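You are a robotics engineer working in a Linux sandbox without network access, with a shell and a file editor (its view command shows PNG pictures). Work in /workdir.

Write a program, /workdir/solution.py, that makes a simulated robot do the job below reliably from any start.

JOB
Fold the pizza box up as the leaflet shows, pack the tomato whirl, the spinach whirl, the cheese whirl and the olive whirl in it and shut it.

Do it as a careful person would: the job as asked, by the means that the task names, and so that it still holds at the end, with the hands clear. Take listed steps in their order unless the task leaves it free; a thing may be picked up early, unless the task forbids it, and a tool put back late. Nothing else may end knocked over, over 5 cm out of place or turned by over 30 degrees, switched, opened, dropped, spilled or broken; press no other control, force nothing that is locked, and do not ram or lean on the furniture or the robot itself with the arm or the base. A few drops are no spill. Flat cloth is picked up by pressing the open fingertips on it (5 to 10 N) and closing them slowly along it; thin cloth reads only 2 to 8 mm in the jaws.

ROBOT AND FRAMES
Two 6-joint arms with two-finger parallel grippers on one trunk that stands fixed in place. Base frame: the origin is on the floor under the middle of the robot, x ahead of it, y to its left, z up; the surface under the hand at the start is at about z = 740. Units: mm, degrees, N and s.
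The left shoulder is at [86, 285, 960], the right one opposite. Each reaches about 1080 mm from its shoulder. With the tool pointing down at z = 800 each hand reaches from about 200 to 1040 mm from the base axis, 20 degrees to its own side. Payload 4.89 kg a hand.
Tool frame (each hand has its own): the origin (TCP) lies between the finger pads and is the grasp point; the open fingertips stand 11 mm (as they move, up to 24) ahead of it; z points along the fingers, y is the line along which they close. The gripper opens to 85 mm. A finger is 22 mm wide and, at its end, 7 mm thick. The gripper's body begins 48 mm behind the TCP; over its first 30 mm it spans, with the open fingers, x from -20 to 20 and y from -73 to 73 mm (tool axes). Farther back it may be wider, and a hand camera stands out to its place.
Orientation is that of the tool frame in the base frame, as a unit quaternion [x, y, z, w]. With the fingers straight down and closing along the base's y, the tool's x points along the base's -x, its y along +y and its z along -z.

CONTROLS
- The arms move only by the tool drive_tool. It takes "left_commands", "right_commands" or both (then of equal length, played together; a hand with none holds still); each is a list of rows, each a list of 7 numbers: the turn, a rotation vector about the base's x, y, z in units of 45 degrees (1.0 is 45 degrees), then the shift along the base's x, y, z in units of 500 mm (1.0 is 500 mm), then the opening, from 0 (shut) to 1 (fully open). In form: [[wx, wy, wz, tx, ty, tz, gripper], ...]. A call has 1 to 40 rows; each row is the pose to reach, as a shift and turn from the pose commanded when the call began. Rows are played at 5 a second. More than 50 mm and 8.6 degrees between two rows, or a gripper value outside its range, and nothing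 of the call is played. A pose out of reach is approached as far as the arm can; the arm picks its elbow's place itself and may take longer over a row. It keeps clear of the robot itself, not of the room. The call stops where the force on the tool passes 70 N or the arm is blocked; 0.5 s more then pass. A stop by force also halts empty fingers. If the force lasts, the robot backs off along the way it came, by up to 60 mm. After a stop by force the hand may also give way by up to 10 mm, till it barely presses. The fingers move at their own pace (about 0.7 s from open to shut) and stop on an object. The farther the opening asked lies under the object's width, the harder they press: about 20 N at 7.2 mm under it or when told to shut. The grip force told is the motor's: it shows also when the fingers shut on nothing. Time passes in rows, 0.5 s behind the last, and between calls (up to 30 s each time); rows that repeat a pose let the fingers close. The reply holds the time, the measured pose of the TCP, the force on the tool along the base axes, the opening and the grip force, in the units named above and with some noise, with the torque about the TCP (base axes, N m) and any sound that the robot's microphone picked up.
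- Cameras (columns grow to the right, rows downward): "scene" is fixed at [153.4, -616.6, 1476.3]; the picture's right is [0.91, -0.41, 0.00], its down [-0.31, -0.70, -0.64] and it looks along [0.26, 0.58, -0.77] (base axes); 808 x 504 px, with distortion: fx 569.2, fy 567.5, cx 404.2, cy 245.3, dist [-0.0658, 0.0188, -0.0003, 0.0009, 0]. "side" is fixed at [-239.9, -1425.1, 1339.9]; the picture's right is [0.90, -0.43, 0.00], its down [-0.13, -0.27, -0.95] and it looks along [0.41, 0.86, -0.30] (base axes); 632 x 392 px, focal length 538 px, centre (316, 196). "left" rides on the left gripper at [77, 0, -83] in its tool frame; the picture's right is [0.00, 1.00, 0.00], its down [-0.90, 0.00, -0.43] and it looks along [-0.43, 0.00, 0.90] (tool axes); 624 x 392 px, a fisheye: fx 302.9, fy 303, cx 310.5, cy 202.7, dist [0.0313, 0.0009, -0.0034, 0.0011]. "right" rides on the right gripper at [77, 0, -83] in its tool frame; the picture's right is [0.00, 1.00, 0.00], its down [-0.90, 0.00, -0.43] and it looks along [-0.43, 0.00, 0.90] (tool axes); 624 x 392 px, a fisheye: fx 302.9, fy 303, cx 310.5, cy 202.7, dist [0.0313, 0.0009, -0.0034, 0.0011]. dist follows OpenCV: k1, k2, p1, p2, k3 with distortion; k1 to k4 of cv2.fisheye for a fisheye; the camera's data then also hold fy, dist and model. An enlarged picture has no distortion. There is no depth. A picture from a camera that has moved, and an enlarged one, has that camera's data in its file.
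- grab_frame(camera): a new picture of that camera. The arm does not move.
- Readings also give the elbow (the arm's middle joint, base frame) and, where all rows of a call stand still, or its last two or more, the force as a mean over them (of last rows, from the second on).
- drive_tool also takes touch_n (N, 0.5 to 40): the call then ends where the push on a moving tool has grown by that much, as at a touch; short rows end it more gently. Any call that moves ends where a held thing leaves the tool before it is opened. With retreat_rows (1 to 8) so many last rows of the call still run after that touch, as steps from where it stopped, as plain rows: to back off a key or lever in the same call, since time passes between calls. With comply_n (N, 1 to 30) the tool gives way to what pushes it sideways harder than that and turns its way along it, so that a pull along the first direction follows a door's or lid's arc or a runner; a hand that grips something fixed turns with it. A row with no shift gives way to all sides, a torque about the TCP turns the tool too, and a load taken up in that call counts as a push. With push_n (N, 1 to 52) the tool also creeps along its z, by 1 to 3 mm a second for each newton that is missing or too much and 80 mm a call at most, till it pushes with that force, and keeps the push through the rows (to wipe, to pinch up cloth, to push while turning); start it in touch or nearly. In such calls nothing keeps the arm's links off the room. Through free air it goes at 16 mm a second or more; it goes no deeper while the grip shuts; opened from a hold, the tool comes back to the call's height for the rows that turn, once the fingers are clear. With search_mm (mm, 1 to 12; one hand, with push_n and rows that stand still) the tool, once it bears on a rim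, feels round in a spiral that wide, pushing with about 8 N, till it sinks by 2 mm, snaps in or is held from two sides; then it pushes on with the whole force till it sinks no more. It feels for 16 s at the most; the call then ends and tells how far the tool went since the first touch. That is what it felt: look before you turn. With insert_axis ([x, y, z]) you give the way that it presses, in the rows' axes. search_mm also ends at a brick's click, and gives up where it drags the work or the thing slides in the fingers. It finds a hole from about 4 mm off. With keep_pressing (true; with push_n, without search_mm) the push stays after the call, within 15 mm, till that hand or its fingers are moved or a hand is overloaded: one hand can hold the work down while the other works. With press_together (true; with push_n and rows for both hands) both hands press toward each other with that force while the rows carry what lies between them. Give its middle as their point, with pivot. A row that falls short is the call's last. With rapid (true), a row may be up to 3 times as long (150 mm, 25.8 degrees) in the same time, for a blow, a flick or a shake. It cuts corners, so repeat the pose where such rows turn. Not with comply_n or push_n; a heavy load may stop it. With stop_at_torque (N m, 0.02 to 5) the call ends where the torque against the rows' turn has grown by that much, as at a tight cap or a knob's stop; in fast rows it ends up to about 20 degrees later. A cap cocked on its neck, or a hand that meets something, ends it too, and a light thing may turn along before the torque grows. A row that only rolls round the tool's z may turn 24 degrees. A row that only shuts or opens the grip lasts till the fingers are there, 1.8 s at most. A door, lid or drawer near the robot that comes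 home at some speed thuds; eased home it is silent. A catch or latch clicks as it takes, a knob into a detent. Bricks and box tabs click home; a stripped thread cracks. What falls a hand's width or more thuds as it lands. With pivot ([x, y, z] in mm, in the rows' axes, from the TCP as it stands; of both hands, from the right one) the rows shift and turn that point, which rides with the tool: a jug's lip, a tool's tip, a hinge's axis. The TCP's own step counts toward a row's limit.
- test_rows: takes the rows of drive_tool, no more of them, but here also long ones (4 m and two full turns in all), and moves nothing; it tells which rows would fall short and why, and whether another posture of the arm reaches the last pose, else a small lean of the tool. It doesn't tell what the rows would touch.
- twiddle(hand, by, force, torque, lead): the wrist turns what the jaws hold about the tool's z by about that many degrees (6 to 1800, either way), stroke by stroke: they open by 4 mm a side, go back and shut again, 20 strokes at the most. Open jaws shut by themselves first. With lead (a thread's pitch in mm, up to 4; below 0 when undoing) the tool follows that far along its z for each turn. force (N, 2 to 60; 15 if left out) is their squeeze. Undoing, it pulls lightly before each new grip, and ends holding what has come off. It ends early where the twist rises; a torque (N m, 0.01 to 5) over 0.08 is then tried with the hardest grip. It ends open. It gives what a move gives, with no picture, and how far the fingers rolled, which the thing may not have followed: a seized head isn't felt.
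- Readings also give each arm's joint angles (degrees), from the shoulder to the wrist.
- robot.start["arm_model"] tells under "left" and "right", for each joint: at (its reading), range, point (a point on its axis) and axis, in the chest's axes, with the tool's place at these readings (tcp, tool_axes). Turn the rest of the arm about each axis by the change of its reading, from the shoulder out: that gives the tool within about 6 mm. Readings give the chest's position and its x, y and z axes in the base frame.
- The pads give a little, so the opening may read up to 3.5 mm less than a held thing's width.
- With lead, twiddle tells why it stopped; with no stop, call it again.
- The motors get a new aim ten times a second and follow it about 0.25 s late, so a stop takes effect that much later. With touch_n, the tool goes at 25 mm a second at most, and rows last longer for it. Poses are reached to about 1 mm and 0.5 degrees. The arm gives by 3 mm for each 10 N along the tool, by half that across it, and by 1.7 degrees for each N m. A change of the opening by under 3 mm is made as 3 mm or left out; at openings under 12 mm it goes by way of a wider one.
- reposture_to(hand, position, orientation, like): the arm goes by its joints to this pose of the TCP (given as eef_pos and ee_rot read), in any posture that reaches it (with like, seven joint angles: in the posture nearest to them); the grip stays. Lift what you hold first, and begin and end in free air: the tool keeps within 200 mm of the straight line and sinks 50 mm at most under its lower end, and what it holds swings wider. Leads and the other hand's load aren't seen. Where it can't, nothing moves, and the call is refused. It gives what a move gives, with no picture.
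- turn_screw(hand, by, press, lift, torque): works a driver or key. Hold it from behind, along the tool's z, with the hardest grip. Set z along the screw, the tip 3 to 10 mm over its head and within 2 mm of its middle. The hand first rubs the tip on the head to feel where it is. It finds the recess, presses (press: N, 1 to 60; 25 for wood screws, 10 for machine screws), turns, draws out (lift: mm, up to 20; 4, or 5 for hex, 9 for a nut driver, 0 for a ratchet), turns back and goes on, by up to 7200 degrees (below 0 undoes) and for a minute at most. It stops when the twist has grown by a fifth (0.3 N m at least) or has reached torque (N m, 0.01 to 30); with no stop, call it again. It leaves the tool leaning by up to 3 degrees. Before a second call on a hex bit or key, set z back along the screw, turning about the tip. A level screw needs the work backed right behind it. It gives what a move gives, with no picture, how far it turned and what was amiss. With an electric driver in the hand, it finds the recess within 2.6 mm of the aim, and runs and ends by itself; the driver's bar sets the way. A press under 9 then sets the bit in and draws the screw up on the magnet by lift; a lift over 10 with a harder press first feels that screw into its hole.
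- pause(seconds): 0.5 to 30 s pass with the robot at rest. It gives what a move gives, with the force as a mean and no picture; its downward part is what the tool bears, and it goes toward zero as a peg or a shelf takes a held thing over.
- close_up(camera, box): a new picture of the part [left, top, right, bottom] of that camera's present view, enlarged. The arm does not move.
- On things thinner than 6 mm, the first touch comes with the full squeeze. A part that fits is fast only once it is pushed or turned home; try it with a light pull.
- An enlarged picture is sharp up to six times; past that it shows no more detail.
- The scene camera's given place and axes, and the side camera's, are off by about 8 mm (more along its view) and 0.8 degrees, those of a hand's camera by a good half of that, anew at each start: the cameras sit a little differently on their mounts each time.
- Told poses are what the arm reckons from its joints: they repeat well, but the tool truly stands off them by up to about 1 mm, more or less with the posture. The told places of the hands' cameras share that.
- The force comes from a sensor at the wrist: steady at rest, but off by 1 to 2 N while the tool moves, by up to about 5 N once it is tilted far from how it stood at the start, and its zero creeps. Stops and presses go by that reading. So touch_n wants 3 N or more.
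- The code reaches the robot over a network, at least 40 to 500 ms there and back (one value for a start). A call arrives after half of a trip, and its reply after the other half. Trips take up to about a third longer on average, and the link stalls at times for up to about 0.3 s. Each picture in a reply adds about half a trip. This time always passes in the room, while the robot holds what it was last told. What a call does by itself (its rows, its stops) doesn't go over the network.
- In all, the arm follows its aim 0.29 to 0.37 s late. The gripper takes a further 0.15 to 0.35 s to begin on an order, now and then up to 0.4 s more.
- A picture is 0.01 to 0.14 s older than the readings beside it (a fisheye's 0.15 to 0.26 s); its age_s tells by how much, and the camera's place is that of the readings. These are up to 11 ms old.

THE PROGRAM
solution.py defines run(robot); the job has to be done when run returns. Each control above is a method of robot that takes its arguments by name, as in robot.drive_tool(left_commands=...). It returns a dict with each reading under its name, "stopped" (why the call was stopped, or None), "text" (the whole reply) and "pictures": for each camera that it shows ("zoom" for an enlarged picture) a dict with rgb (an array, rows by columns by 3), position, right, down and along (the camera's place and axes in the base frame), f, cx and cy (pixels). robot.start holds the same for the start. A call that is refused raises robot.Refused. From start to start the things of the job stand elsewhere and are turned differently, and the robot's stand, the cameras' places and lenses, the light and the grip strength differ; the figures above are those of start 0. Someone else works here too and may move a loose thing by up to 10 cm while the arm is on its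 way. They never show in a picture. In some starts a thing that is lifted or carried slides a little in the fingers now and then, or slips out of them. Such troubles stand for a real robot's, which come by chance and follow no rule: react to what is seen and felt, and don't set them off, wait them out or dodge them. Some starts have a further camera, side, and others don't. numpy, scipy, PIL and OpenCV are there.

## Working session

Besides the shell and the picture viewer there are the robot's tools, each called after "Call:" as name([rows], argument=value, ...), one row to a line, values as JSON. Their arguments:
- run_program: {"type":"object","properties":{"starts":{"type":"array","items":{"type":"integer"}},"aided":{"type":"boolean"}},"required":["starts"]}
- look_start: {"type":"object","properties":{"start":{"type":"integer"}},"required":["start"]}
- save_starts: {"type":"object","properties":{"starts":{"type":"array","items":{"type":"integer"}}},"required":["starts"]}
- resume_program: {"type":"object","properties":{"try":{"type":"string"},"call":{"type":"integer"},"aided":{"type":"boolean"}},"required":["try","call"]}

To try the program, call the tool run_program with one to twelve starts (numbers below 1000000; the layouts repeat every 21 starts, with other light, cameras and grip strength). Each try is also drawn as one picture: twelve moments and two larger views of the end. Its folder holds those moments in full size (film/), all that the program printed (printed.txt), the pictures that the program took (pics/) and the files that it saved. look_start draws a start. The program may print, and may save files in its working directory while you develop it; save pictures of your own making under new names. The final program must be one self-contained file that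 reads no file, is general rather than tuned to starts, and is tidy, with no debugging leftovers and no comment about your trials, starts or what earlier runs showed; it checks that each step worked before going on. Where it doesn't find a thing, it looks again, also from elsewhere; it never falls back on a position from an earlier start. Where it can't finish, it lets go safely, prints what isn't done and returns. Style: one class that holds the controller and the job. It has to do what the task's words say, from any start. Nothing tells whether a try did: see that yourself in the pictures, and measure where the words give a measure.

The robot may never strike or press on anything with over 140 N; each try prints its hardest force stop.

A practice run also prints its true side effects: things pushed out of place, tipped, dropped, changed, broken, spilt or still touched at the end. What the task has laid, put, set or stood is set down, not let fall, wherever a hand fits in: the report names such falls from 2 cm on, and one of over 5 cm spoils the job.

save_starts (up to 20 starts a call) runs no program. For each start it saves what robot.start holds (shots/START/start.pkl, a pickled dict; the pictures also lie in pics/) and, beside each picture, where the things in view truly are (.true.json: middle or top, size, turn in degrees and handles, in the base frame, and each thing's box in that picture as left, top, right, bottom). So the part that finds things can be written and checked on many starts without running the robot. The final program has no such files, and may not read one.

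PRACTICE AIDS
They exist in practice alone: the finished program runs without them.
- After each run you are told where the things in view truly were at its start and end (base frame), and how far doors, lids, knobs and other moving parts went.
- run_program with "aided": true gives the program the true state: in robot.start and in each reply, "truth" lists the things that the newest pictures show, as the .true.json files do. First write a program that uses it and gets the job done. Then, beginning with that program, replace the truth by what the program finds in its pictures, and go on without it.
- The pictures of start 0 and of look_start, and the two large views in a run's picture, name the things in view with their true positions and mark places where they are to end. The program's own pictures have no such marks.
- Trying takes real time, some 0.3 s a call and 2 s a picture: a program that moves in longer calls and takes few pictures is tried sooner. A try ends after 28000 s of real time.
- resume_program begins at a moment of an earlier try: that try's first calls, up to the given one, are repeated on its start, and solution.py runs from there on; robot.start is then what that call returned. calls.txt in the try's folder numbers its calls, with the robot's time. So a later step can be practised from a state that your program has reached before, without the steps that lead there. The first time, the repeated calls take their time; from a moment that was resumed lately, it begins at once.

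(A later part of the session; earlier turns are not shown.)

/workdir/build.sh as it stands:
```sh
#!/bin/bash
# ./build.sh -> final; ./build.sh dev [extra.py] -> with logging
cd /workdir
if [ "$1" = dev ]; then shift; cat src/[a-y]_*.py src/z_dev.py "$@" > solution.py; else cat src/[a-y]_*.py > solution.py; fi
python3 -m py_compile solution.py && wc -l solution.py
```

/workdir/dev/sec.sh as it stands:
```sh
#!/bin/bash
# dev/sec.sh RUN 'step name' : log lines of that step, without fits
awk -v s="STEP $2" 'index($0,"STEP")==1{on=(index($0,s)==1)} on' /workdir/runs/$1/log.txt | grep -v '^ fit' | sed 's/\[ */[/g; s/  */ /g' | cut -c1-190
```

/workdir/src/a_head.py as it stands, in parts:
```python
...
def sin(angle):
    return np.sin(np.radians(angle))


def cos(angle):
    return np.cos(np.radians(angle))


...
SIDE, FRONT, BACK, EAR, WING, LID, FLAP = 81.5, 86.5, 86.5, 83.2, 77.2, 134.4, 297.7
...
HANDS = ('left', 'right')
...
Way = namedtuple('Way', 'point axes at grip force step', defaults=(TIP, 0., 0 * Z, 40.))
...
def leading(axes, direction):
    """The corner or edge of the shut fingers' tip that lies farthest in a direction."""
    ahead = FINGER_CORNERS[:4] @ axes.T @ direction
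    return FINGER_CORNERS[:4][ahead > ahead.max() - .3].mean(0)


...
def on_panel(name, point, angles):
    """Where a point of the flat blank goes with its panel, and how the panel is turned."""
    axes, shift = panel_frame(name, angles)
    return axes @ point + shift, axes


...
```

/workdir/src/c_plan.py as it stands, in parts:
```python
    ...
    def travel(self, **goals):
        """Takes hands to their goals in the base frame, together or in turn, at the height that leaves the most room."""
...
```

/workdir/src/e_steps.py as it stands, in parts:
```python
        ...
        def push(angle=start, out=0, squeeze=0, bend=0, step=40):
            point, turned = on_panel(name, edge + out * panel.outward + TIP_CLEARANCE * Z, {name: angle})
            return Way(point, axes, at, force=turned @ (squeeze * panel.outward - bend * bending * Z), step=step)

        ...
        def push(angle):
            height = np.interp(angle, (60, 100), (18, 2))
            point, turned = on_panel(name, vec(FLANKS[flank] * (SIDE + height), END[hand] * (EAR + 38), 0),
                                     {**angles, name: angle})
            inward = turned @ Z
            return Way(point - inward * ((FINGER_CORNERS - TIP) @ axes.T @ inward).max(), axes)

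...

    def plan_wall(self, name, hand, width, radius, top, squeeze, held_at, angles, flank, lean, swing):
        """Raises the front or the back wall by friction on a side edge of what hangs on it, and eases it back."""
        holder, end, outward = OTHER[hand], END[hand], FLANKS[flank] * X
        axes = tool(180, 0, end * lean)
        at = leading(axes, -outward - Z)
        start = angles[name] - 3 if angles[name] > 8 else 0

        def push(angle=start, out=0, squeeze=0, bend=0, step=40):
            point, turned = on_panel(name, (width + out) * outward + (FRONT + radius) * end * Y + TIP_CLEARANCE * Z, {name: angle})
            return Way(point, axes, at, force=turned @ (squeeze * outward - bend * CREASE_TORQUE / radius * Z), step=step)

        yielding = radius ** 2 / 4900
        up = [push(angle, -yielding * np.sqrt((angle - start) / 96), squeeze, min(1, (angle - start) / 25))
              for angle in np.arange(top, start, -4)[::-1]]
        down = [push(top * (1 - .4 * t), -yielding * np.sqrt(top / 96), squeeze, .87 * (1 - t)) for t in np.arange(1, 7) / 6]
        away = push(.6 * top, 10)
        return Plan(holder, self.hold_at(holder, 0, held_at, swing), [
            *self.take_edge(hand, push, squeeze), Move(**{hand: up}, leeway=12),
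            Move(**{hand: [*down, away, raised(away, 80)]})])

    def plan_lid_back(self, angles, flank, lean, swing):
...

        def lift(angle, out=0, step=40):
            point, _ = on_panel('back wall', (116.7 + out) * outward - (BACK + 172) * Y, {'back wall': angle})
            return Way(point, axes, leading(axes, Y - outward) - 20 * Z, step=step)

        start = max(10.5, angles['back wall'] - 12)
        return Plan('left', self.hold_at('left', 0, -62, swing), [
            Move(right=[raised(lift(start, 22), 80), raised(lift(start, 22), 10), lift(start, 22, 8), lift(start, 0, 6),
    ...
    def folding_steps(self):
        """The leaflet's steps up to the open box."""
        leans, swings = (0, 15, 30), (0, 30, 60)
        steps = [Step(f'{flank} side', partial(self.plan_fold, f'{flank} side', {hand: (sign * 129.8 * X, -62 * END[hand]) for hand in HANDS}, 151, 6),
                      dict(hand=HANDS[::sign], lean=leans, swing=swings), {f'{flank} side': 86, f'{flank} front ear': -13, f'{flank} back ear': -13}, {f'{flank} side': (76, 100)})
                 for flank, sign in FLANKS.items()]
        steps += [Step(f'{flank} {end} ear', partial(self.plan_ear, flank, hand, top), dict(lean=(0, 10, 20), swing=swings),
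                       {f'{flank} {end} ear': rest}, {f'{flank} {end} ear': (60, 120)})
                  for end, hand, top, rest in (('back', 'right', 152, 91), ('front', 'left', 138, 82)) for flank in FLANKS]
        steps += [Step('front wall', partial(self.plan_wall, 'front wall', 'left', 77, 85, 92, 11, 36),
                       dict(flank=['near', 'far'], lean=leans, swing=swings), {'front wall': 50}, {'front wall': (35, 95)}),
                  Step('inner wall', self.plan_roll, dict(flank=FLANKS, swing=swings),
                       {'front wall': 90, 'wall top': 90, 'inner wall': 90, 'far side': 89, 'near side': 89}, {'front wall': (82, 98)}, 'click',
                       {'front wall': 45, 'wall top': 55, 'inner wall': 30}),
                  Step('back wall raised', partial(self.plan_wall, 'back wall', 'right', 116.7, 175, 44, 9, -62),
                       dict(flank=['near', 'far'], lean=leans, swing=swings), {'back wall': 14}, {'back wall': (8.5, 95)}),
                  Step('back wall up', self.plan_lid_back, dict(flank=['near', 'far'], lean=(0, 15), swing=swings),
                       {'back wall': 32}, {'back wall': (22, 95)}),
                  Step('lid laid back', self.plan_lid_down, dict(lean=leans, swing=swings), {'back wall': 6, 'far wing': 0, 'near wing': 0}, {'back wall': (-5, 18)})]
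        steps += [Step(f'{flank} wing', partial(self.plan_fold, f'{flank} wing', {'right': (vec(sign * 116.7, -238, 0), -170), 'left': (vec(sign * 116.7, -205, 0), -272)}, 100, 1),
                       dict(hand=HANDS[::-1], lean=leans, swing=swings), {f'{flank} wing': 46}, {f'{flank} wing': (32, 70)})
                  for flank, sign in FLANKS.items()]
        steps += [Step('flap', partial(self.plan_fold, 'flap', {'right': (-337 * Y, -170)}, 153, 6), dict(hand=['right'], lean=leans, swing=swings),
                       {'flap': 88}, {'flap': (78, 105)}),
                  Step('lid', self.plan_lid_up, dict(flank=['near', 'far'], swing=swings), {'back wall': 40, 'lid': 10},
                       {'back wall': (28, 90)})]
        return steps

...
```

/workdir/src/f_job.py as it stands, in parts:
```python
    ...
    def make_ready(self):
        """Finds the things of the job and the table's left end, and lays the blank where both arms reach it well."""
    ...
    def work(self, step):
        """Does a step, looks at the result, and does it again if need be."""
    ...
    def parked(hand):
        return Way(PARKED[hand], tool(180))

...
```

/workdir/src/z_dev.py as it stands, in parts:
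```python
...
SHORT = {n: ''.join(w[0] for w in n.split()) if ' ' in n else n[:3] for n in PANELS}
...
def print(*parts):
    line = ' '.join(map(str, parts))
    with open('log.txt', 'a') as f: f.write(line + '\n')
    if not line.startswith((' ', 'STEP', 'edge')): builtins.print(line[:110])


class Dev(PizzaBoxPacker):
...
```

Call:
run_program(starts=[210,212,214,216,219,221,227,228], aided=true)

```text
start 210: the program ran to its end; ended at 388 s after 167 calls; force stops 0; side effects: none; picture: runs/057_start210/film.png
truly, at the start (base frame, mm): pizza box middle [422.0, -52.0, 741.0], turned 170.0 degrees; tomato whirl middle [551.0, 178.0, 761.0], turned -112.0 degrees; pizza box inside top [422.0, -54.0, 743.0], turned 170.0 degrees; spinach whirl middle [583.0, 257.0, 761.0], turned -42.0 degrees; cheese whirl middle [468.0, 211.0, 761.0], turned 28.0 degrees; olive whirl middle [500.0, 291.0, 761.0], turned 98.0 degrees; pizza box left side middle [526.0, -71.0, 741.0], turned to 0.0 degrees (shut 90.0, open 0.0); box leaflet middle [753.0, 11.0, 873.0], turned -91.0 degrees; pizza box left back ear middle [506.0, -180.0, 741.0], turned to 0.0 degrees (shut 90.0, open 0.0); pizza box left front ear middle [546.0, 39.0, 741.0], turned to -0.0 degrees (shut 90.0, open 0.0); pizza box back wall middle [402.0, -161.0, 741.0], turned to -0.0 degrees (shut 90.0, open 0.0); pizza box front wall middle [442.0, 57.0, 741.0], turned to -0.0 degrees (shut 90.0, open 0.0); cooling board middle [525.0, 234.0, 745.0], turned -112.0 degrees; pizza box wall top middle [447.0, 83.0, 741.0], turned to -0.0 degrees (shut 90.0, open 0.0); pizza box inner wall middle [452.0, 110.0, 741.0], turned to 0.0 degrees (shut 90.0, open 0.0); pizza box left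 lid wing middle [477.0, -285.0, 741.0], turned to 0.0 degrees (shut 90.0, open 0.0)
truly, at the end (base frame, mm): pizza box middle [418.0, -77.0, 741.0], turned 167.0 degrees; tomato whirl middle [551.0, 178.0, 761.0], turned -112.0 degrees; pizza box inside top [417.0, -79.0, 743.0], turned 167.0 degrees; spinach whirl middle [583.0, 257.0, 761.0], turned -42.0 degrees; cheese whirl middle [468.0, 211.0, 761.0], turned 28.0 degrees; olive whirl middle [500.0, 291.0, 761.0], turned 98.0 degrees; pizza box left lid wing middle [461.0, -312.0, 758.0], turned to 1.4 degrees (shut 90.0, open 0.0); pizza box lid flap middle [345.0, -384.0, 767.0], turned to 1.1 degrees (shut 90.0, open 0.0); pizza box lid middle [368.0, -287.0, 757.0], turned to -2.8 degrees (shut 90.0, open 0.0); pizza box left back ear middle [453.0, -168.0, 766.0], turned to 96.1 degrees (shut 90.0, open 0.0); pizza box right lid wing middle [275.0, -268.0, 757.0], turned to 0.1 degrees (shut 90.0, open 0.0); cooling board middle [525.0, 234.0, 745.0], turned -112.0 degrees; pizza box back wall middle [392.0, -185.0, 745.0], turned to 8.6 degrees (shut 90.0, open 0.0); pizza box right back ear middle [346.0, -144.0, 766.0], turned to 93.0 degrees (shut 90.0, open 0.0); pizza box left side middle [497.0, -96.0, 766.0], turned to 89.4 degrees (shut 90.0, open 0.0); pizza box right side middle [338.0, -58.0, 766.0], turned to 89.4 degrees (shut 90.0, open 0.0)
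truly, parts that move: pizza box left side turns from 90 (shut) to 0 (open) degrees: 0 at the start, 0 to 146.5 on the way, 89.4 at the end; pizza box left back ear turns from 90 (shut) to 0 (open) degrees: 0 at the start, -27.9 to 164 on the way, 96.1 at the end; pizza box left front ear turns from 90 (shut) to 0 (open) degrees: -0 at the start, -27.9 to 147.1 on the way, 89.6 at the end; pizza box back wall turns from 90 (shut) to 0 (open) degrees: -0 at the start, -0.8 to 42.5 on the way, 8.6 at the end; pizza box front wall turns from 90 (shut) to 0 (open) degrees: -0 at the start, -0.1 to 90.6 on the way, 89.4 at the end; pizza box wall top turns from 90 (shut) to 0 (open) degrees: -0 at the start, -0 to 96.5 on the way, 91.8 at the end; pizza box inner wall turns from 90 (shut) to 0 (open) degrees: 0 at the start, 0 to 106.6 on the way, 87.4 at the end; pizza box left lid wing turns from 90 (shut) to 0 (open) degrees: 0 at the start, 0 to 5 on the way, 1.4 at the end
back wall raised: it does not stay as it should
Not done: back wall raised, back wall up, lid laid back, far w

start 212: the program ran to its end; ended at 422 s after 175 calls; force stops 0; side effects: none; picture: runs/057_start212/film.png
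truly, at the start (base frame, mm): pizza box middle [733.0, 12.0, 741.0], turned -168.0 degrees; tomato whirl middle [816.0, 433.0, 761.0], turned 30.0 degrees; pizza box inside top [733.0, 10.0, 743.0], turned -168.0 degrees; spinach whirl middle [742.0, 391.0, 761.0], turned 100.0 degrees; cheese whirl middle [861.0, 355.0, 761.0], turned 170.0 degrees; olive whirl middle [786.0, 313.0, 761.0], turned -120.0 degrees; pizza box right side middle [630.0, -10.0, 741.0], turned to 0.0 degrees (shut 90.0, open 0.0); pizza box right back ear middle [653.0, -118.0, 741.0], turned to 0.0 degrees (shut 90.0, open 0.0); pizza box right front ear middle [606.0, 100.0, 741.0], turned to -0.0 degrees (shut 90.0, open 0.0); pizza box back wall middle [756.0, -96.0, 741.0], turned to -0.0 degrees (shut 90.0, open 0.0); pizza box right lid wing middle [686.0, -223.0, 741.0], turned to 0.0 degrees (shut 90.0, open 0.0); pizza box front wall middle [710.0, 120.0, 741.0], turned to -0.0 degrees (shut 90.0, open 0.0); pizza box wall top middle [704.0, 147.0, 741.0], turned to -0.0 degrees (shut 90.0, open 0.0); pizza box lid middle [779.0, -200.0, 741.0], turned to 0.0 degrees (shut 90.0, open 0.0); pizza box inner wall middle [698.0, 173.0, 741.0], turned to 0.0 degrees (shut 90.0, open 0.0); pizza box left side middle [836.0, 34.0, 741.0], turned to 0.0 degrees (shut 90.0, open 0.0)
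truly, at the end (base frame, mm): pizza box middle [679.0, 13.0, 741.0], turned -168.0 degrees; tomato whirl middle [816.0, 433.0, 761.0], turned 30.0 degrees; pizza box inside top [680.0, 11.0, 743.0], turned -168.0 degrees; spinach whirl middle [742.0, 391.0, 761.0], turned 100.0 degrees; cheese whirl middle [861.0, 355.0, 761.0], turned 170.0 degrees; olive whirl middle [786.0, 313.0, 761.0], turned -120.0 degrees; pizza box right lid wing middle [630.0, -221.0, 759.0], turned to 1.4 degrees (shut 90.0, open 0.0); pizza box right front ear middle [611.0, 83.0, 766.0], turned to 89.6 degrees (shut 90.0, open 0.0); pizza box wall top middle [662.0, 94.0, 790.0], turned to 90.2 degrees (shut 90.0, open 0.0); pizza box lid flap middle [744.0, -296.0, 770.0], turned to 1.1 degrees (shut 90.0, open 0.0); pizza box front wall middle [662.0, 98.0, 766.0], turned to 89.4 degrees (shut 90.0, open 0.0); pizza box right back ear middle [642.0, -77.0, 766.0], turned to 97.3 degrees (shut 90.0, open 0.0); pizza box lid middle [723.0, -198.0, 758.0], turned to -2.9 degrees (shut 90.0, open 0.0); pizza box inner wall middle [663.0, 91.0, 766.0], turned to 88.9 degrees (shut 90.0, open 0.0)
truly, parts that move: pizza box right side turns from 90 (shut) to 0 (open) degrees: 0 at the start, 0 to 147.6 on the way, 89.2 at the end; pizza box right back ear turns from 90 (shut) to 0 (open) degrees: 0 at the start, -31.4 to 165.7 on the way, 97.3 at the end; pizza box right front ear turns from 90 (shut) to 0 (open) degrees: -0 at the start, -31.5 to 147.6 on the way, 89.6 at the end; pizza box back wall turns from 90 (shut) to 0 (open) degrees: -0 at the start, -0.8 to 43.4 on the way, 8.9 at the end; pizza box right lid wing turns from 90 (shut) to 0 (open) degrees: 0 at the start, 0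 to 4.8 on the way, 1.4 at the end; pizza box front wall turns from 90 (shut) to 0 (open) degrees: -0 at the start, -0 to 90.6 on the way, 89.4 at the end; pizza box wall top turns from 90 (shut) to 0 (open) degrees: -0 at the start, -0 to 96.4 on the way, 90.2 at the end; pizza box lid turns from 90 (shut) to 0 (open) degrees: 0 at the start, -3.9 to 12 on the way, -2.9 at the end
back wall raised: it does not stay as it should
Not done: back wall raised, back wall up, lid laid back, far w

start 214: the program ran to its end; ended at 455 s after 219 calls; force stops 0; side effects: none; picture: runs/057_start214/film.png
truly, at the start (base frame, mm): pizza box middle [592.0, -2.0, 741.0], turned -164.0 degrees; tomato whirl middle [687.0, 440.0, 761.0], turned 69.0 degrees; pizza box inside top [592.0, -4.0, 743.0], turned -164.0 degrees; spinach whirl middle [657.0, 360.0, 761.0], turned 139.0 degrees; cheese whirl middle [772.0, 408.0, 761.0], turned -151.0 degrees; olive whirl middle [741.0, 328.0, 761.0], turned -81.0 degrees; pizza box right side middle [490.0, -31.0, 741.0], turned to 0.0 degrees (shut 90.0, open 0.0); pizza box front wall middle [562.0, 104.0, 741.0], turned to -0.0 degrees (shut 90.0, open 0.0); pizza box back wall middle [622.0, -109.0, 741.0], turned to -0.0 degrees (shut 90.0, open 0.0); pizza box right front ear middle [460.0, 78.0, 741.0], turned to -0.0 degrees (shut 90.0, open 0.0); pizza box wall top middle [555.0, 131.0, 741.0], turned to -0.0 degrees (shut 90.0, open 0.0); pizza box left side middle [694.0, 26.0, 741.0], turned to 0.0 degrees (shut 90.0, open 0.0); pizza box right back ear middle [520.0, -137.0, 741.0], turned to 0.0 degrees (shut 90.0, open 0.0); pizza box inner wall middle [548.0, 157.0, 741.0], turned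 to 0.0 degrees (shut 90.0, open 0.0); pizza box left front ear middle [664.0, 134.0, 741.0], turned to -0.0 degrees (shut 90.0, open 0.0); pizza box left back ear middle [723.0, -80.0, 741.0], turned to 0.0 degrees (shut 90.0, open 0.0)
truly, at the end (base frame, mm): pizza box middle [493.0, 88.0, 741.0], turned -169.0 degrees; tomato whirl middle [687.0, 440.0, 761.0], turned 69.0 degrees; pizza box inside top [494.0, 87.0, 743.0], turned -169.0 degrees; spinach whirl middle [657.0, 360.0, 761.0], turned 139.0 degrees; cheese whirl middle [772.0, 408.0, 761.0], turned -151.0 degrees; olive whirl middle [741.0, 328.0, 761.0], turned -81.0 degrees; pizza box wall top middle [478.0, 170.0, 790.0], turned to 89.2 degrees (shut 90.0, open 0.0); pizza box lid flap middle [552.0, -222.0, 770.0], turned to 1.1 degrees (shut 90.0, open 0.0); pizza box front wall middle [477.0, 174.0, 766.0], turned to 89.4 degrees (shut 90.0, open 0.0); pizza box right front ear middle [426.0, 160.0, 766.0], turned to 89.6 degrees (shut 90.0, open 0.0); pizza box inner wall middle [478.0, 167.0, 766.0], turned to 89.9 degrees (shut 90.0, open 0.0); pizza box left front ear middle [529.0, 180.0, 766.0], turned to 89.6 degrees (shut 90.0, open 0.0); pizza box right lid wing middle [440.0, -144.0, 759.0], turned to 1.3 degrees (shut 90.0, open 0.0); pizza box lid middle [533.0, -123.0, 758.0], turned to -2.8 degrees (shut 90.0, open 0.0); pizza box right side middle [413.0, 73.0, 766.0], turned to 89.2 degrees (shut 90.0, open 0.0); pizza box left side middle [574.0, 104.0, 766.0], turned to 89.2 degrees (shut 90.0, open 0.0)
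truly, parts that move: pizza box right side turns from 90 (shut) to 0 (open) degrees: 0 at the start, 0 to 147.5 on the way, 89.2 at the end; pizza box front wall turns from 90 (shut) to 0 (open) degrees: -0 at the start, -0.1 to 90.7 on the way, 89.4 at the end; pizza box back wall turns from 90 (shut) to 0 (open) degrees: -0 at the start, -0.7 to 43.1 on the way, 8.8 at the end; pizza box right front ear turns from 90 (shut) to 0 (open) degrees: -0 at the start, -31.3 to 146 on the way, 89.6 at the end; pizza box wall top turns from 90 (shut) to 0 (open) degrees: -0 at the start, -0 to 95.1 on the way, 89.2 at the end; pizza box left side turns from 90 (shut) to 0 (open) degrees: 0 at the start, 0 to 146.6 on the way, 89.2 at the end; pizza box right back ear turns from 90 (shut) to 0 (open) degrees: 0 at the start, -31.3 to 164.4 on the way, 96.1 at the end; pizza box inner wall turns from 90 (shut) to 0 (open) degrees: 0 at the start, 0 to 109.7 on the way, 89.9 at the end
back wall raised: it does not stay as it should
Not done: back wall raised, back wall up, lid laid back, far w

start 216: the program ran to its end; ended at 412 s after 175 calls; force stops 0; side effects: none; picture: runs/057_start216/film.png
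truly, at the start (base frame, mm): pizza box middle [736.0, -52.0, 741.0], turned -170.0 degrees; tomato whirl middle [765.0, 239.0, 761.0], turned -80.0 degrees; pizza box inside top [737.0, -53.0, 743.0], turned -170.0 degrees; spinach whirl middle [750.0, 324.0, 761.0], turned -10.0 degrees; cheese whirl middle [676.0, 224.0, 761.0], turned 60.0 degrees; olive whirl middle [662.0, 308.0, 761.0], turned 130.0 degrees; cooling board middle [713.0, 274.0, 745.0], turned -80.0 degrees; pizza box right side middle [632.0, -70.0, 741.0], turned to 0.0 degrees (shut 90.0, open 0.0); pizza box right back ear middle [652.0, -179.0, 741.0], turned to 0.0 degrees (shut 90.0, open 0.0); pizza box right front ear middle [613.0, 41.0, 741.0], turned to -0.0 degrees (shut 90.0, open 0.0); pizza box inner wall middle [708.0, 111.0, 741.0], turned to 0.0 degrees (shut 90.0, open 0.0); pizza box back wall middle [756.0, -161.0, 741.0], turned to -0.0 degrees (shut 90.0, open 0.0); pizza box wall top middle [712.0, 84.0, 741.0], turned to -0.0 degrees (shut 90.0, open 0.0); pizza box front wall middle [717.0, 57.0, 741.0], turned to -0.0 degrees (shut 90.0, open 0.0); pizza box right lid wing middle [680.0, -285.0, 741.0], turned to 0.0 degrees (shut 90.0, open 0.0); pizza box lid middle [774.0, -265.0, 741.0], turned to 0.0 degrees (shut 90.0, open 0.0)
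truly, at the end (base frame, mm): pizza box middle [595.0, -65.0, 741.0], turned -170.0 degrees; tomato whirl middle [765.0, 239.0, 761.0], turned -80.0 degrees; pizza box inside top [595.0, -66.0, 743.0], turned -170.0 degrees; spinach whirl middle [750.0, 324.0, 761.0], turned -10.0 degrees; cheese whirl middle [676.0, 224.0, 761.0], turned 60.0 degrees; olive whirl middle [662.0, 308.0, 761.0], turned 130.0 degrees; pizza box right lid wing middle [540.0, -296.0, 758.0], turned to 1.4 degrees (shut 90.0, open 0.0); pizza box right back ear middle [555.0, -153.0, 766.0], turned to 96.1 degrees (shut 90.0, open 0.0); pizza box lid middle [633.0, -276.0, 757.0], turned to -2.9 degrees (shut 90.0, open 0.0); pizza box lid flap middle [651.0, -375.0, 767.0], turned to 1.1 degrees (shut 90.0, open 0.0); pizza box right side middle [514.0, -79.0, 766.0], turned to 89.2 degrees (shut 90.0, open 0.0); pizza box back wall middle [614.0, -173.0, 745.0], turned to 8.6 degrees (shut 90.0, open 0.0); pizza box left back ear middle [663.0, -134.0, 766.0], turned to 94.7 degrees (shut 90.0, open 0.0); cooling board middle [713.0, 274.0, 745.0], turned -80.0 degrees; pizza box left lid wing middle [728.0, -262.0, 757.0], turned to 0.3 degrees (shut 90.0, open 0.0); pizza box wall top middle [580.0, 18.0, 790.0], turned to 90.4 degrees (shut 90.0, open 0.0)
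truly, parts that move: pizza box right side turns from 90 (shut) to 0 (open) degrees: 0 at the start, 0 to 147.8 on the way, 89.2 at the end; pizza box right back ear turns from 90 (shut) to 0 (open) degrees: 0 at the start, -32.3 to 164.3 on the way, 96.1 at the end; pizza box right front ear turns from 90 (shut) to 0 (open) degrees: -0 at the start, -32.3 to 149 on the way, 89.6 at the end; pizza box inner wall turns from 90 (shut) to 0 (open) degrees: 0 at the start, 0 to 108.1 on the way, 88.7 at the end; pizza box back wall turns from 90 (shut) to 0 (open) degrees: -0 at the start, -0.9 to 42.5 on the way, 8.6 at the end; pizza box wall top turns from 90 (shut) to 0 (open) degrees: -0 at the start, -0 to 96.5 on the way, 90.4 at the end; pizza box front wall turns from 90 (shut) to 0 (open) degrees: -0 at the start, -0 to 90.6 on the way, 89.4 at the end; pizza box right lid wing turns from 90 (shut) to 0 (open) degrees: 0 at the start, 0 to 4 on the way, 1.4 at the end
back wall raised: it does not stay as it should
Not done: back wall raised, back wall up, lid laid back, far w

start 219: the program ran to its end; ended at 391 s after 183 calls; force stops 0; side effects: none; picture: runs/057_start219/film.png
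truly, at the start (base frame, mm): pizza box middle [653.0, -74.0, 741.0], turned -147.0 degrees; tomato whirl middle [715.0, 273.0, 761.0], turned -145.0 degrees; pizza box inside top [654.0, -76.0, 743.0], turned -147.0 degrees; spinach whirl middle [785.0, 322.0, 761.0], turned -75.0 degrees; cheese whirl middle [663.0, 347.0, 761.0], turned -5.0 degrees; olive whirl middle [733.0, 396.0, 761.0], turned 65.0 degrees; cooling board middle [724.0, 334.0, 745.0], turned -145.0 degrees; pizza box right side middle [564.0, -132.0, 741.0], turned to 0.0 degrees (shut 90.0, open 0.0); pizza box right front ear middle [503.0, -38.0, 741.0], turned to -0.0 degrees (shut 90.0, open 0.0); pizza box right back ear middle [625.0, -224.0, 741.0], turned to 0.0 degrees (shut 90.0, open 0.0); pizza box front wall middle [593.0, 19.0, 741.0], turned to -0.0 degrees (shut 90.0, open 0.0); pizza box wall top middle [578.0, 41.0, 741.0], turned to -0.0 degrees (shut 90.0, open 0.0); pizza box back wall middle [713.0, -167.0, 741.0], turned to -0.0 degrees (shut 90.0, open 0.0); pizza box inner wall middle [563.0, 64.0, 741.0], turned to 0.0 degrees (shut 90.0, open 0.0); pizza box left side middle [742.0, -17.0, 741.0], turned to 0.0 degrees (shut 90.0, open 0.0); pizza box right lid wing middle [692.0, -310.0, 741.0], turned to 0.0 degrees (shut 90.0, open 0.0)
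truly, at the end (base frame, mm): pizza box middle [592.0, -44.0, 741.0], turned -168.0 degrees; tomato whirl middle [715.0, 273.0, 761.0], turned -145.0 degrees; pizza box inside top [592.0, -46.0, 743.0], turned -168.0 degrees; spinach whirl middle [785.0, 322.0, 761.0], turned -75.0 degrees; cheese whirl middle [663.0, 347.0, 761.0], turned -5.0 degrees; olive whirl middle [733.0, 396.0, 761.0], turned 65.0 degrees; pizza box right lid wing middle [543.0, -278.0, 759.0], turned to 1.4 degrees (shut 90.0, open 0.0); pizza box lid flap middle [657.0, -353.0, 770.0], turned to 1.1 degrees (shut 90.0, open 0.0); pizza box right back ear middle [555.0, -136.0, 766.0], turned to 92.9 degrees (shut 90.0, open 0.0); pizza box lid middle [636.0, -255.0, 758.0], turned to -2.7 degrees (shut 90.0, open 0.0); pizza box back wall middle [615.0, -152.0, 745.0], turned to 9.3 degrees (shut 90.0, open 0.0); pizza box right side middle [512.0, -61.0, 766.0], turned to 89.2 degrees (shut 90.0, open 0.0); pizza box wall top middle [574.0, 37.0, 790.0], turned to 90.0 degrees (shut 90.0, open 0.0); pizza box right front ear middle [523.0, 26.0, 766.0], turned to 89.6 degrees (shut 90.0, open 0.0); cooling board middle [724.0, 334.0, 745.0], turned -145.0 degrees; pizza box left back ear middle [662.0, -111.0, 766.0], turned to 96.9 degrees (shut 90.0, open 0.0)
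truly, parts that move: pizza box right side turns from 90 (shut) to 0 (open) degrees: 0 at the start, 0 to 148.6 on the way, 89.2 at the end; pizza box right front ear turns from 90 (shut) to 0 (open) degrees: -0 at the start, -35.8 to 145.9 on the way, 89.6 at the end; pizza box right back ear turns from 90 (shut) to 0 (open) degrees: 0 at the start, -35.8 to 159.1 on the way, 92.9 at the end; pizza box front wall turns from 90 (shut) to 0 (open) degrees: -0 at the start, -0 to 90.6 on the way, 89.4 at the end; pizza box wall top turns from 90 (shut) to 0 (open) degrees: -0 at the start, -0.1 to 96.5 on the way, 90 at the end; pizza box back wall turns from 90 (shut) to 0 (open) degrees: -0 at the start, -0.6 to 43.5 on the way, 9.3 at the end; pizza box inner wall turns from 90 (shut) to 0 (open) degrees: 0 at the start, 0 to 107.7 on the way, 89.1 at the end; pizza box left side turns from 90 (shut) to 0 (open) degrees: 0 at the start, 0 to 146.7 on the way, 89.2 at the end
back wall raised: it does not stay as it should
Not done: back wall raised, back wall up, lid laid back, far w

start 221: the program ran to its end; ended at 427 s after 167 calls; force stops 0; side effects: none; picture: runs/057_start221/film.png
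truly, at the start (base frame, mm): pizza box middle [622.0, -404.0, 741.0], turned 131.0 degrees; tomato whirl middle [823.0, -160.0, 761.0], turned 160.0 degrees; pizza box inside top [621.0, -405.0, 743.0], turned 131.0 degrees; spinach whirl middle [904.0, -190.0, 761.0], turned -130.0 degrees; cheese whirl middle [854.0, -76.0, 761.0], turned -60.0 degrees; olive whirl middle [935.0, -105.0, 761.0], turned 10.0 degrees; pizza box right lid wing middle [395.0, -477.0, 741.0], turned to 0.0 degrees (shut 90.0, open 0.0); pizza box lid middle [460.0, -547.0, 741.0], turned to 0.0 degrees (shut 90.0, open 0.0); pizza box right back ear middle [470.0, -397.0, 741.0], turned to 0.0 degrees (shut 90.0, open 0.0); pizza box back wall middle [539.0, -477.0, 741.0], turned to -0.0 degrees (shut 90.0, open 0.0); pizza box lid flap middle [384.0, -613.0, 741.0], turned to 0.0 degrees (shut 90.0, open 0.0); pizza box left lid wing middle [521.0, -620.0, 741.0], turned to 0.0 degrees (shut 90.0, open 0.0); pizza box left back ear middle [609.0, -556.0, 741.0], turned to 0.0 degrees (shut 90.0, open 0.0); pizza box right side middle [553.0, -324.0, 741.0], turned to 0.0 degrees (shut 90.0, open 0.0); pizza box left side middle [692.0, -483.0, 741.0], turned to 0.0 degrees (shut 90.0, open 0.0); pizza box front wall middle [706.0, -330.0, 741.0], turned to -0.0 degrees (shut 90.0, open 0.0)
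truly, at the end (base frame, mm): pizza box middle [576.0, -313.0, 741.0], turned 133.0 degrees; tomato whirl middle [823.0, -160.0, 761.0], turned 160.0 degrees; pizza box inside top [574.0, -314.0, 743.0], turned 133.0 degrees; spinach whirl middle [904.0, -190.0, 761.0], turned -130.0 degrees; cheese whirl middle [854.0, -76.0, 761.0], turned -60.0 degrees; olive whirl middle [935.0, -105.0, 761.0], turned 10.0 degrees; pizza box right back ear middle [480.0, -327.0, 766.0], turned to 97.5 degrees (shut 90.0, open 0.0); pizza box right lid wing middle [351.0, -392.0, 759.0], turned to 0.1 degrees (shut 90.0, open 0.0); pizza box right side middle [520.0, -253.0, 766.0], turned to 89.3 degrees (shut 90.0, open 0.0); pizza box back wall middle [495.0, -388.0, 745.0], turned to 9.5 degrees (shut 90.0, open 0.0); pizza box lid middle [418.0, -460.0, 759.0], turned to -2.7 degrees (shut 90.0, open 0.0); pizza box left back ear middle [556.0, -407.0, 766.0], turned to 99.7 degrees (shut 90.0, open 0.0); pizza box wall top middle [637.0, -256.0, 790.0], turned to 90.6 degrees (shut 90.0, open 0.0); pizza box lid flap middle [345.0, -528.0, 771.0], turned to 1.1 degrees (shut 90.0, open 0.0); pizza box right front ear middle [601.0, -218.0, 766.0], turned to 89.6 degrees (shut 90.0, open 0.0); pizza box left side middle [631.0, -373.0, 766.0], turned to 89.2 degrees (shut 90.0, open 0.0)
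truly, parts that move: pizza box right lid wing turns from 90 (shut) to 0 (open) degrees: 0 at the start, 0 to 0.2 on the way, 0.1 at the end; pizza box lid turns from 90 (shut) to 0 (open) degrees: 0 at the start, -4 to 12.3 on the way, -2.7 at the end; pizza box right back ear turns from 90 (shut) to 0 (open) degrees: 0 at the start, -35.2 to 166.1 on the way, 97.5 at the end; pizza box back wall turns from 90 (shut) to 0 (open) degrees: -0 at the start, -0.6 to 43.7 on the way, 9.5 at the end; pizza box lid flap turns from 90 (shut) to 0 (open) degrees: 0 at the start, 0 to 1.2 on the way, 1.1 at the end; pizza box left lid wing turns from 90 (shut) to 0 (open) degrees: 0 at the start, 0 to 5.1 on the way, 1.7 at the end; pizza box left back ear turns from 90 (shut) to 0 (open) degrees: 0 at the start, -27.9 to 169.4 on the way, 99.7 at the end; pizza box right side turns from 90 (shut) to 0 (open) degrees: 0 at the start, 0 to 148.4 on the way, 89.3 at the end
back wall raised: it does not stay as it should
Not done: back wall raised, back wall up, lid laid back, far w

start 227: the program ran to its end; ended at 400 s after 183 calls; force stops 0; side effects: none; picture: runs/057_start227/film.png
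truly, at the start (base frame, mm): pizza box middle [837.0, -73.0, 741.0], turned 138.0 degrees; tomato whirl middle [753.0, 244.0, 761.0], turned -2.0 degrees; pizza box inside top [836.0, -74.0, 743.0], turned 138.0 degrees; spinach whirl middle [667.0, 246.0, 761.0], turned 68.0 degrees; cheese whirl middle [751.0, 154.0, 761.0], turned 138.0 degrees; olive whirl middle [665.0, 156.0, 761.0], turned -152.0 degrees; pizza box right lid wing middle [620.0, -172.0, 741.0], turned to 0.0 degrees (shut 90.0, open 0.0); cooling board middle [709.0, 200.0, 745.0], turned -2.0 degrees; pizza box right back ear middle [685.0, -85.0, 741.0], turned to 0.0 degrees (shut 90.0, open 0.0); pizza box lid middle [693.0, -234.0, 741.0], turned to 0.0 degrees (shut 90.0, open 0.0); pizza box lid flap middle [625.0, -309.0, 741.0], turned to 0.0 degrees (shut 90.0, open 0.0); pizza box back wall middle [763.0, -156.0, 741.0], turned to -0.0 degrees (shut 90.0, open 0.0); pizza box right side middle [759.0, -2.0, 741.0], turned to 0.0 degrees (shut 90.0, open 0.0); pizza box left lid wing middle [762.0, -300.0, 741.0], turned to 0.0 degrees (shut 90.0, open 0.0)
truly, at the end (base frame, mm): pizza box middle [629.0, -131.0, 741.0], turned -170.0 degrees; tomato whirl middle [753.0, 244.0, 761.0], turned -2.0 degrees; pizza box inside top [630.0, -133.0, 743.0], turned -170.0 degrees; spinach whirl middle [667.0, 246.0, 761.0], turned 68.0 degrees; cheese whirl middle [751.0, 154.0, 761.0], turned 138.0 degrees; olive whirl middle [665.0, 156.0, 761.0], turned -152.0 degrees; pizza box right lid wing middle [572.0, -363.0, 759.0], turned to 1.4 degrees (shut 90.0, open 0.0); pizza box right back ear middle [589.0, -221.0, 766.0], turned to 93.8 degrees (shut 90.0, open 0.0); pizza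 box right side middle [549.0, -145.0, 766.0], turned to 89.2 degrees (shut 90.0, open 0.0); pizza box lid middle [666.0, -343.0, 759.0], turned to -2.8 degrees (shut 90.0, open 0.0); pizza box back wall middle [648.0, -240.0, 745.0], turned to 9.3 degrees (shut 90.0, open 0.0); pizza box lid flap middle [683.0, -442.0, 770.0], turned to 1.1 degrees (shut 90.0, open 0.0); pizza box left back ear middle [697.0, -202.0, 766.0], turned to 94.8 degrees (shut 90.0, open 0.0); pizza box right front ear middle [563.0, -58.0, 766.0], turned to 89.6 degrees (shut 90.0, open 0.0); pizza box wall top middle [615.0, -49.0, 790.0], turned to 89.9 degrees (shut 90.0, open 0.0); cooling board middle [709.0, 200.0, 745.0], turned -2.0 degrees
truly, parts that move: pizza box right lid wing turns from 90 (shut) to 0 (open) degrees: 0 at the start, 0 to 4.6 on the way, 1.4 at the end; pizza box right back ear turns from 90 (shut) to 0 (open) degrees: 0 at the start, -31.3 to 160.4 on the way, 93.8 at the end; pizza box lid turns from 90 (shut) to 0 (open) degrees: 0 at the start, -4.3 to 12 on the way, -2.8 at the end; pizza box lid flap turns from 90 (shut) to 0 (open) degrees: 0 at the start, 0 to 1.1 on the way, 1.1 at the end; pizza box back wall turns from 90 (shut) to 0 (open) degrees: -0 at the start, -0.7 to 44.2 on the way, 9.3 at the end; pizza box right side turns from 90 (shut) to 0 (open) degrees: 0 at the start, 0 to 147.5 on the way, 89.2 at the end; pizza box left lid wing turns from 90 (shut) to 0 (open) degrees: 0 at the start, 0 to 0.3 on the way, 0.3 at the end; pizza box right front ear turns from 90 (shut) to 0 (open) degrees: -0 at the start, -31.4 to 146.7 on the way, 89.6 at the end
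back wall raised: it does not stay as it should
Not done: back wall raised, back wall up, lid laid back, far w

start 228: the program ran to its end; ended at 421 s after 175 calls; force stops 0; side effects: none; picture: runs/057_start228/film.png
truly, at the start (base frame, mm): pizza box middle [809.0, 62.0, 741.0], turned 166.0 degrees; tomato whirl middle [979.0, 296.0, 761.0], turned -96.0 degrees; pizza box inside top [809.0, 60.0, 743.0], turned 166.0 degrees; spinach whirl middle [988.0, 382.0, 761.0], turned -26.0 degrees; cheese whirl middle [889.0, 306.0, 761.0], turned 44.0 degrees; olive whirl middle [899.0, 392.0, 761.0], turned 114.0 degrees; pizza box right back ear middle [681.0, -21.0, 741.0], turned to 0.0 degrees (shut 90.0, open 0.0); pizza box right lid wing middle [665.0, -129.0, 741.0], turned to 0.0 degrees (shut 90.0, open 0.0); pizza box right side middle [707.0, 86.0, 741.0], turned to 0.0 degrees (shut 90.0, open 0.0); pizza box back wall middle [784.0, -46.0, 741.0], turned to -0.0 degrees (shut 90.0, open 0.0); pizza box lid middle [759.0, -149.0, 741.0], turned to 0.0 degrees (shut 90.0, open 0.0); pizza box lid flap middle [735.0, -247.0, 741.0], turned to 0.0 degrees (shut 90.0, open 0.0); pizza box right front ear middle [733.0, 196.0, 741.0], turned to -0.0 degrees (shut 90.0, open 0.0); pizza box left lid wing middle [851.0, -174.0, 741.0], turned to 0.0 degrees (shut 90.0, open 0.0); pizza box left back ear middle [886.0, -70.0, 741.0], turned to 0.0 degrees (shut 90.0, open 0.0); pizza box front wall middle [835.0, 169.0, 741.0], turned to -0.0 degrees (shut 90.0, open 0.0)
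truly, at the end (base frame, mm): pizza box middle [717.0, 61.0, 741.0], turned -174.0 degrees; tomato whirl middle [979.0, 296.0, 761.0], turned -96.0 degrees; pizza box inside top [717.0, 60.0, 743.0], turned -174.0 degrees; spinach whirl middle [988.0, 382.0, 761.0], turned -26.0 degrees; cheese whirl middle [889.0, 306.0, 761.0], turned 44.0 degrees; olive whirl middle [899.0, 392.0, 761.0], turned 114.0 degrees; pizza box right lid wing middle [643.0, -165.0, 759.0], turned to 1.4 degrees (shut 90.0, open 0.0); pizza box right front ear middle [656.0, 139.0, 766.0], turned to 89.6 degrees (shut 90.0, open 0.0); pizza box wall top middle [708.0, 145.0, 789.0], turned to 90.8 degrees (shut 90.0, open 0.0); pizza box lid flap middle [748.0, -252.0, 770.0], turned to 1.1 degrees (shut 90.0, open 0.0); pizza box front wall middle [708.0, 148.0, 766.0], turned to 89.4 degrees (shut 90.0, open 0.0); pizza box inner wall middle [709.0, 141.0, 766.0], turned to 88.3 degrees (shut 90.0, open 0.0); pizza box right side middle [635.0, 53.0, 766.0], turned to 89.3 degrees (shut 90.0, open 0.0)
truly, parts that move: pizza box right back ear turns from 90 (shut) to 0 (open) degrees: 0 at the start, -30.5 to 164.3 on the way, 96.4 at the end; pizza box right lid wing turns from 90 (shut) to 0 (open) degrees: 0 at the start, -0.3 to 4.8 on the way, 1.4 at the end; pizza box right side turns from 90 (shut) to 0 (open) degrees: 0 at the start, 0 to 147.4 on the way, 89.3 at the end; pizza box back wall turns from 90 (shut) to 0 (open) degrees: -0 at the start, -0.7 to 43.6 on the way, 8.9 at the end; pizza box lid turns from 90 (shut) to 0 (open) degrees: 0 at the start, -3.9 to 12.2 on the way, -2.8 at the end; pizza box lid flap turns from 90 (shut) to 0 (open) degrees: 0 at the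 start, 0 to 1.2 on the way, 1.1 at the end; pizza box right front ear turns from 90 (shut) to 0 (open) degrees: -0 at the start, -30.5 to 148.8 on the way, 89.6 at the end; pizza box left lid wing turns from 90 (shut) to 0 (open) degrees: 0 at the start, 0 to 0.2 on the way, 0.1 at the end
back wall raised: it does not stay as it should
Not done: back wall raised, back wall up, lid laid back, far w
```

```bash
cd /workdir
for s in 210 212 214 216 219 221 227 228; do echo "$s: $(grep -v '^ \|^STEP\|^edge\|^back wall raised: it\|^Not done' runs/057_start$s/log.txt | cut -c1-90 | tr '\n' ';') $(grep -c '^STEP' runs/057_start$s/log.txt) steps: $(grep '^STEP' runs/057_start$s/log.txt | sed 's/ #.*//; s/STEP //' | uniq -c | awk '$1>1' | tr -s ' ' | tr '\n' ';')"; done; dev/sec.sh 057_start216 'back wall' | head -16 | cut -c1-130
python3 - <<'E'
def sub(path, old, new, count=1):
    s = open(path).read()
    assert old in s, (path, old)
    open(path, 'w').write(s.replace(old, new, count))
p='src/e_steps.py'
sub(p, "radius, top, squeeze, held_at, angles,", "radius, top, dwell, squeeze, held_at, angles,")
sub(p, '''        yielding = radius ** 2 / 4900
        up = [push(angle, -yielding * np.sqrt((angle - start) / 96), squeeze, min(1, (angle - start) / 25))
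              for angle in np.arange(top, start, -4)[::-1]]
        down = [push(top * (1 - .4 * t), -yielding * np.sqrt(top / 96), squeeze, .87 * (1 - t)) for t in np.arange(1, 7) / 6]
''', '''        yielding = radius ** 2 / 48000 * np.sqrt(top - start)
        up = [push(angle, -yielding * np.sqrt((angle - start) / (top - start)), squeeze, min(1, (angle - start) / 25))
              for angle in np.arange(top, start, -4)[::-1]]
        up += [push(top, -yielding - .35 * row, squeeze, 1) for row in range(dwell)]
        down = [push(top * (1 - .4 * t), -yielding - .35 * dwell, squeeze, .87 * (1 - t)) for t in np.arange(1, 7) / 6]
''')
sub(p, "'left', 77, 85, 92, 11, 36)", "'left', 77, 85, 92, 0, 11, 36)")
sub(p, "116.7, 175, 44, 9, -62)", "116.7, 175, 50, 10, 9, -62)")
sub(p, "{'back wall': 14}, {'back wall': (8.5, 95)}", "{'back wall': 15}, {'back wall': (7.5, 95)}")
sub(p, '''        def lift(angle, out=0, step=40):
            point, _ = on_panel('back wall', (116.7 + out) * outward - (BACK + 172) * Y, {'back wall': angle})
            return Way(point, axes, leading(axes, Y - outward) - 20 * Z, step=step)

        start = max(10.5, angles['back wall'] - 12)
''', '''        start = max(min(10.5, angles['back wall']), angles['back wall'] - 12)
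        under = min(20, (175 * sin(start) - 13) / cos(30))

        def lift(angle, out=0, step=40):
            point, _ = on_panel('back wall', (116.7 + out) * outward - (BACK + 175) * Y, {'back wall': angle})
            return Way(point, axes, leading(axes, Y - outward) - under * Z, step=step)

''')
E
cat > dev/b1.py <<'E'


def run(robot):
    job = Dev(robot)
    job.make_ready()
    steps = {s.name: s for s in job.folding_steps()}
    try:
        for name in ('back wall raised', 'back wall up', 'lid laid back', 'far wing', 'near wing', 'flap', 'lid'):
            job.work(steps[name])
    except Trouble as trouble:
        print('GAVE UP', trouble)
    job.travel(**{hand: job.parked(hand) for hand in HANDS})
E
./build.sh dev dev/b1.py
```

```text
210:  13 steps:  4 back wall raised;
212:  14 steps:  2 drag; 4 back wall raised;
214:  16 steps:  2 drag; 3 inner wall; 4 back wall raised;
216:  14 steps:  2 drag; 4 back wall raised;
219:  15 steps:  3 drag; 4 back wall raised;
221:  14 steps:  2 drag; 4 back wall raised;
227:  15 steps:  3 drag; 4 back wall raised;
228:  14 steps:  2 drag; 4 back wall raised;
STEP back wall raised #134 flank=near lean=0 swing=0 t329
 #138 l [-0.6 -0.2 -0.1] [-0.5 0. 0.9] nfe=90 [0.1 0.1 -0.2]
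 #139 l [-0.7 -0.1 -0.2] [0.6 -0.4 0.7] [0.1 0.1 -0.2]
 #140 l [-2.1 1. -0.2] [-4.8 -0.1 51.1] [0.1 0.1 -0.2]
 #144 r [-0.2 0.1 -0.4] [-0.4 -0.1 6.8] [0.2 -0.4 -0.3]
 #145 r [1.9 -0.3 0. ] [-6.3 -1. 1. ] [0. -0.4 -0.5]
 #146 r [-0.1 -0.4 -0.5] [-10. -1.9 -0.2] bw=34 lid=12 nw=4 [1. -0.4 -1.9]
 #147 r [-0.6 0.3 -0.5] [0.4 -1.4 0.9] fw=89 bw=7 lid=-3 nfe=90 [1.2 -0.4 -2.3]
STEP back wall raised #150 flank=near lean=0 swing=0 t357
 #152 r [-0.4 -0.1 -0.1] [-0. -0.4 8.1] bw=2 [0.6 -0.3 -0.5]
 #153 r [1.9 -0.6 -0.1] [-6.2 -0.1 0.8] bw=6 [0.6 -0.3 -0.5]
 #154 r [0.6 0.6 -1.8] [-7.6 0.4 -2.8] bw=42 lid=9 [2.6 0.7 -2.5]
 #155 r [0. -0.3 -0.7] [-0.3 -0.6 0.5] fw=89 bw=8 lid=-3 nfe=90 [2.9 0.6 -2.9]
STEP back wall raised #158 flank=near lean=0 swing=0 t373
 #160 r [-0. -0.4 0. ] [-1.2 -1. 7.6] bw=2 [0.2 -0.5 -0.4]
 #161 r [1.4 -0.4 -0.4] [-5.3 -2.4 0.8] bw=8 [0.6 -1. -0.7]
1353 solution.py
```

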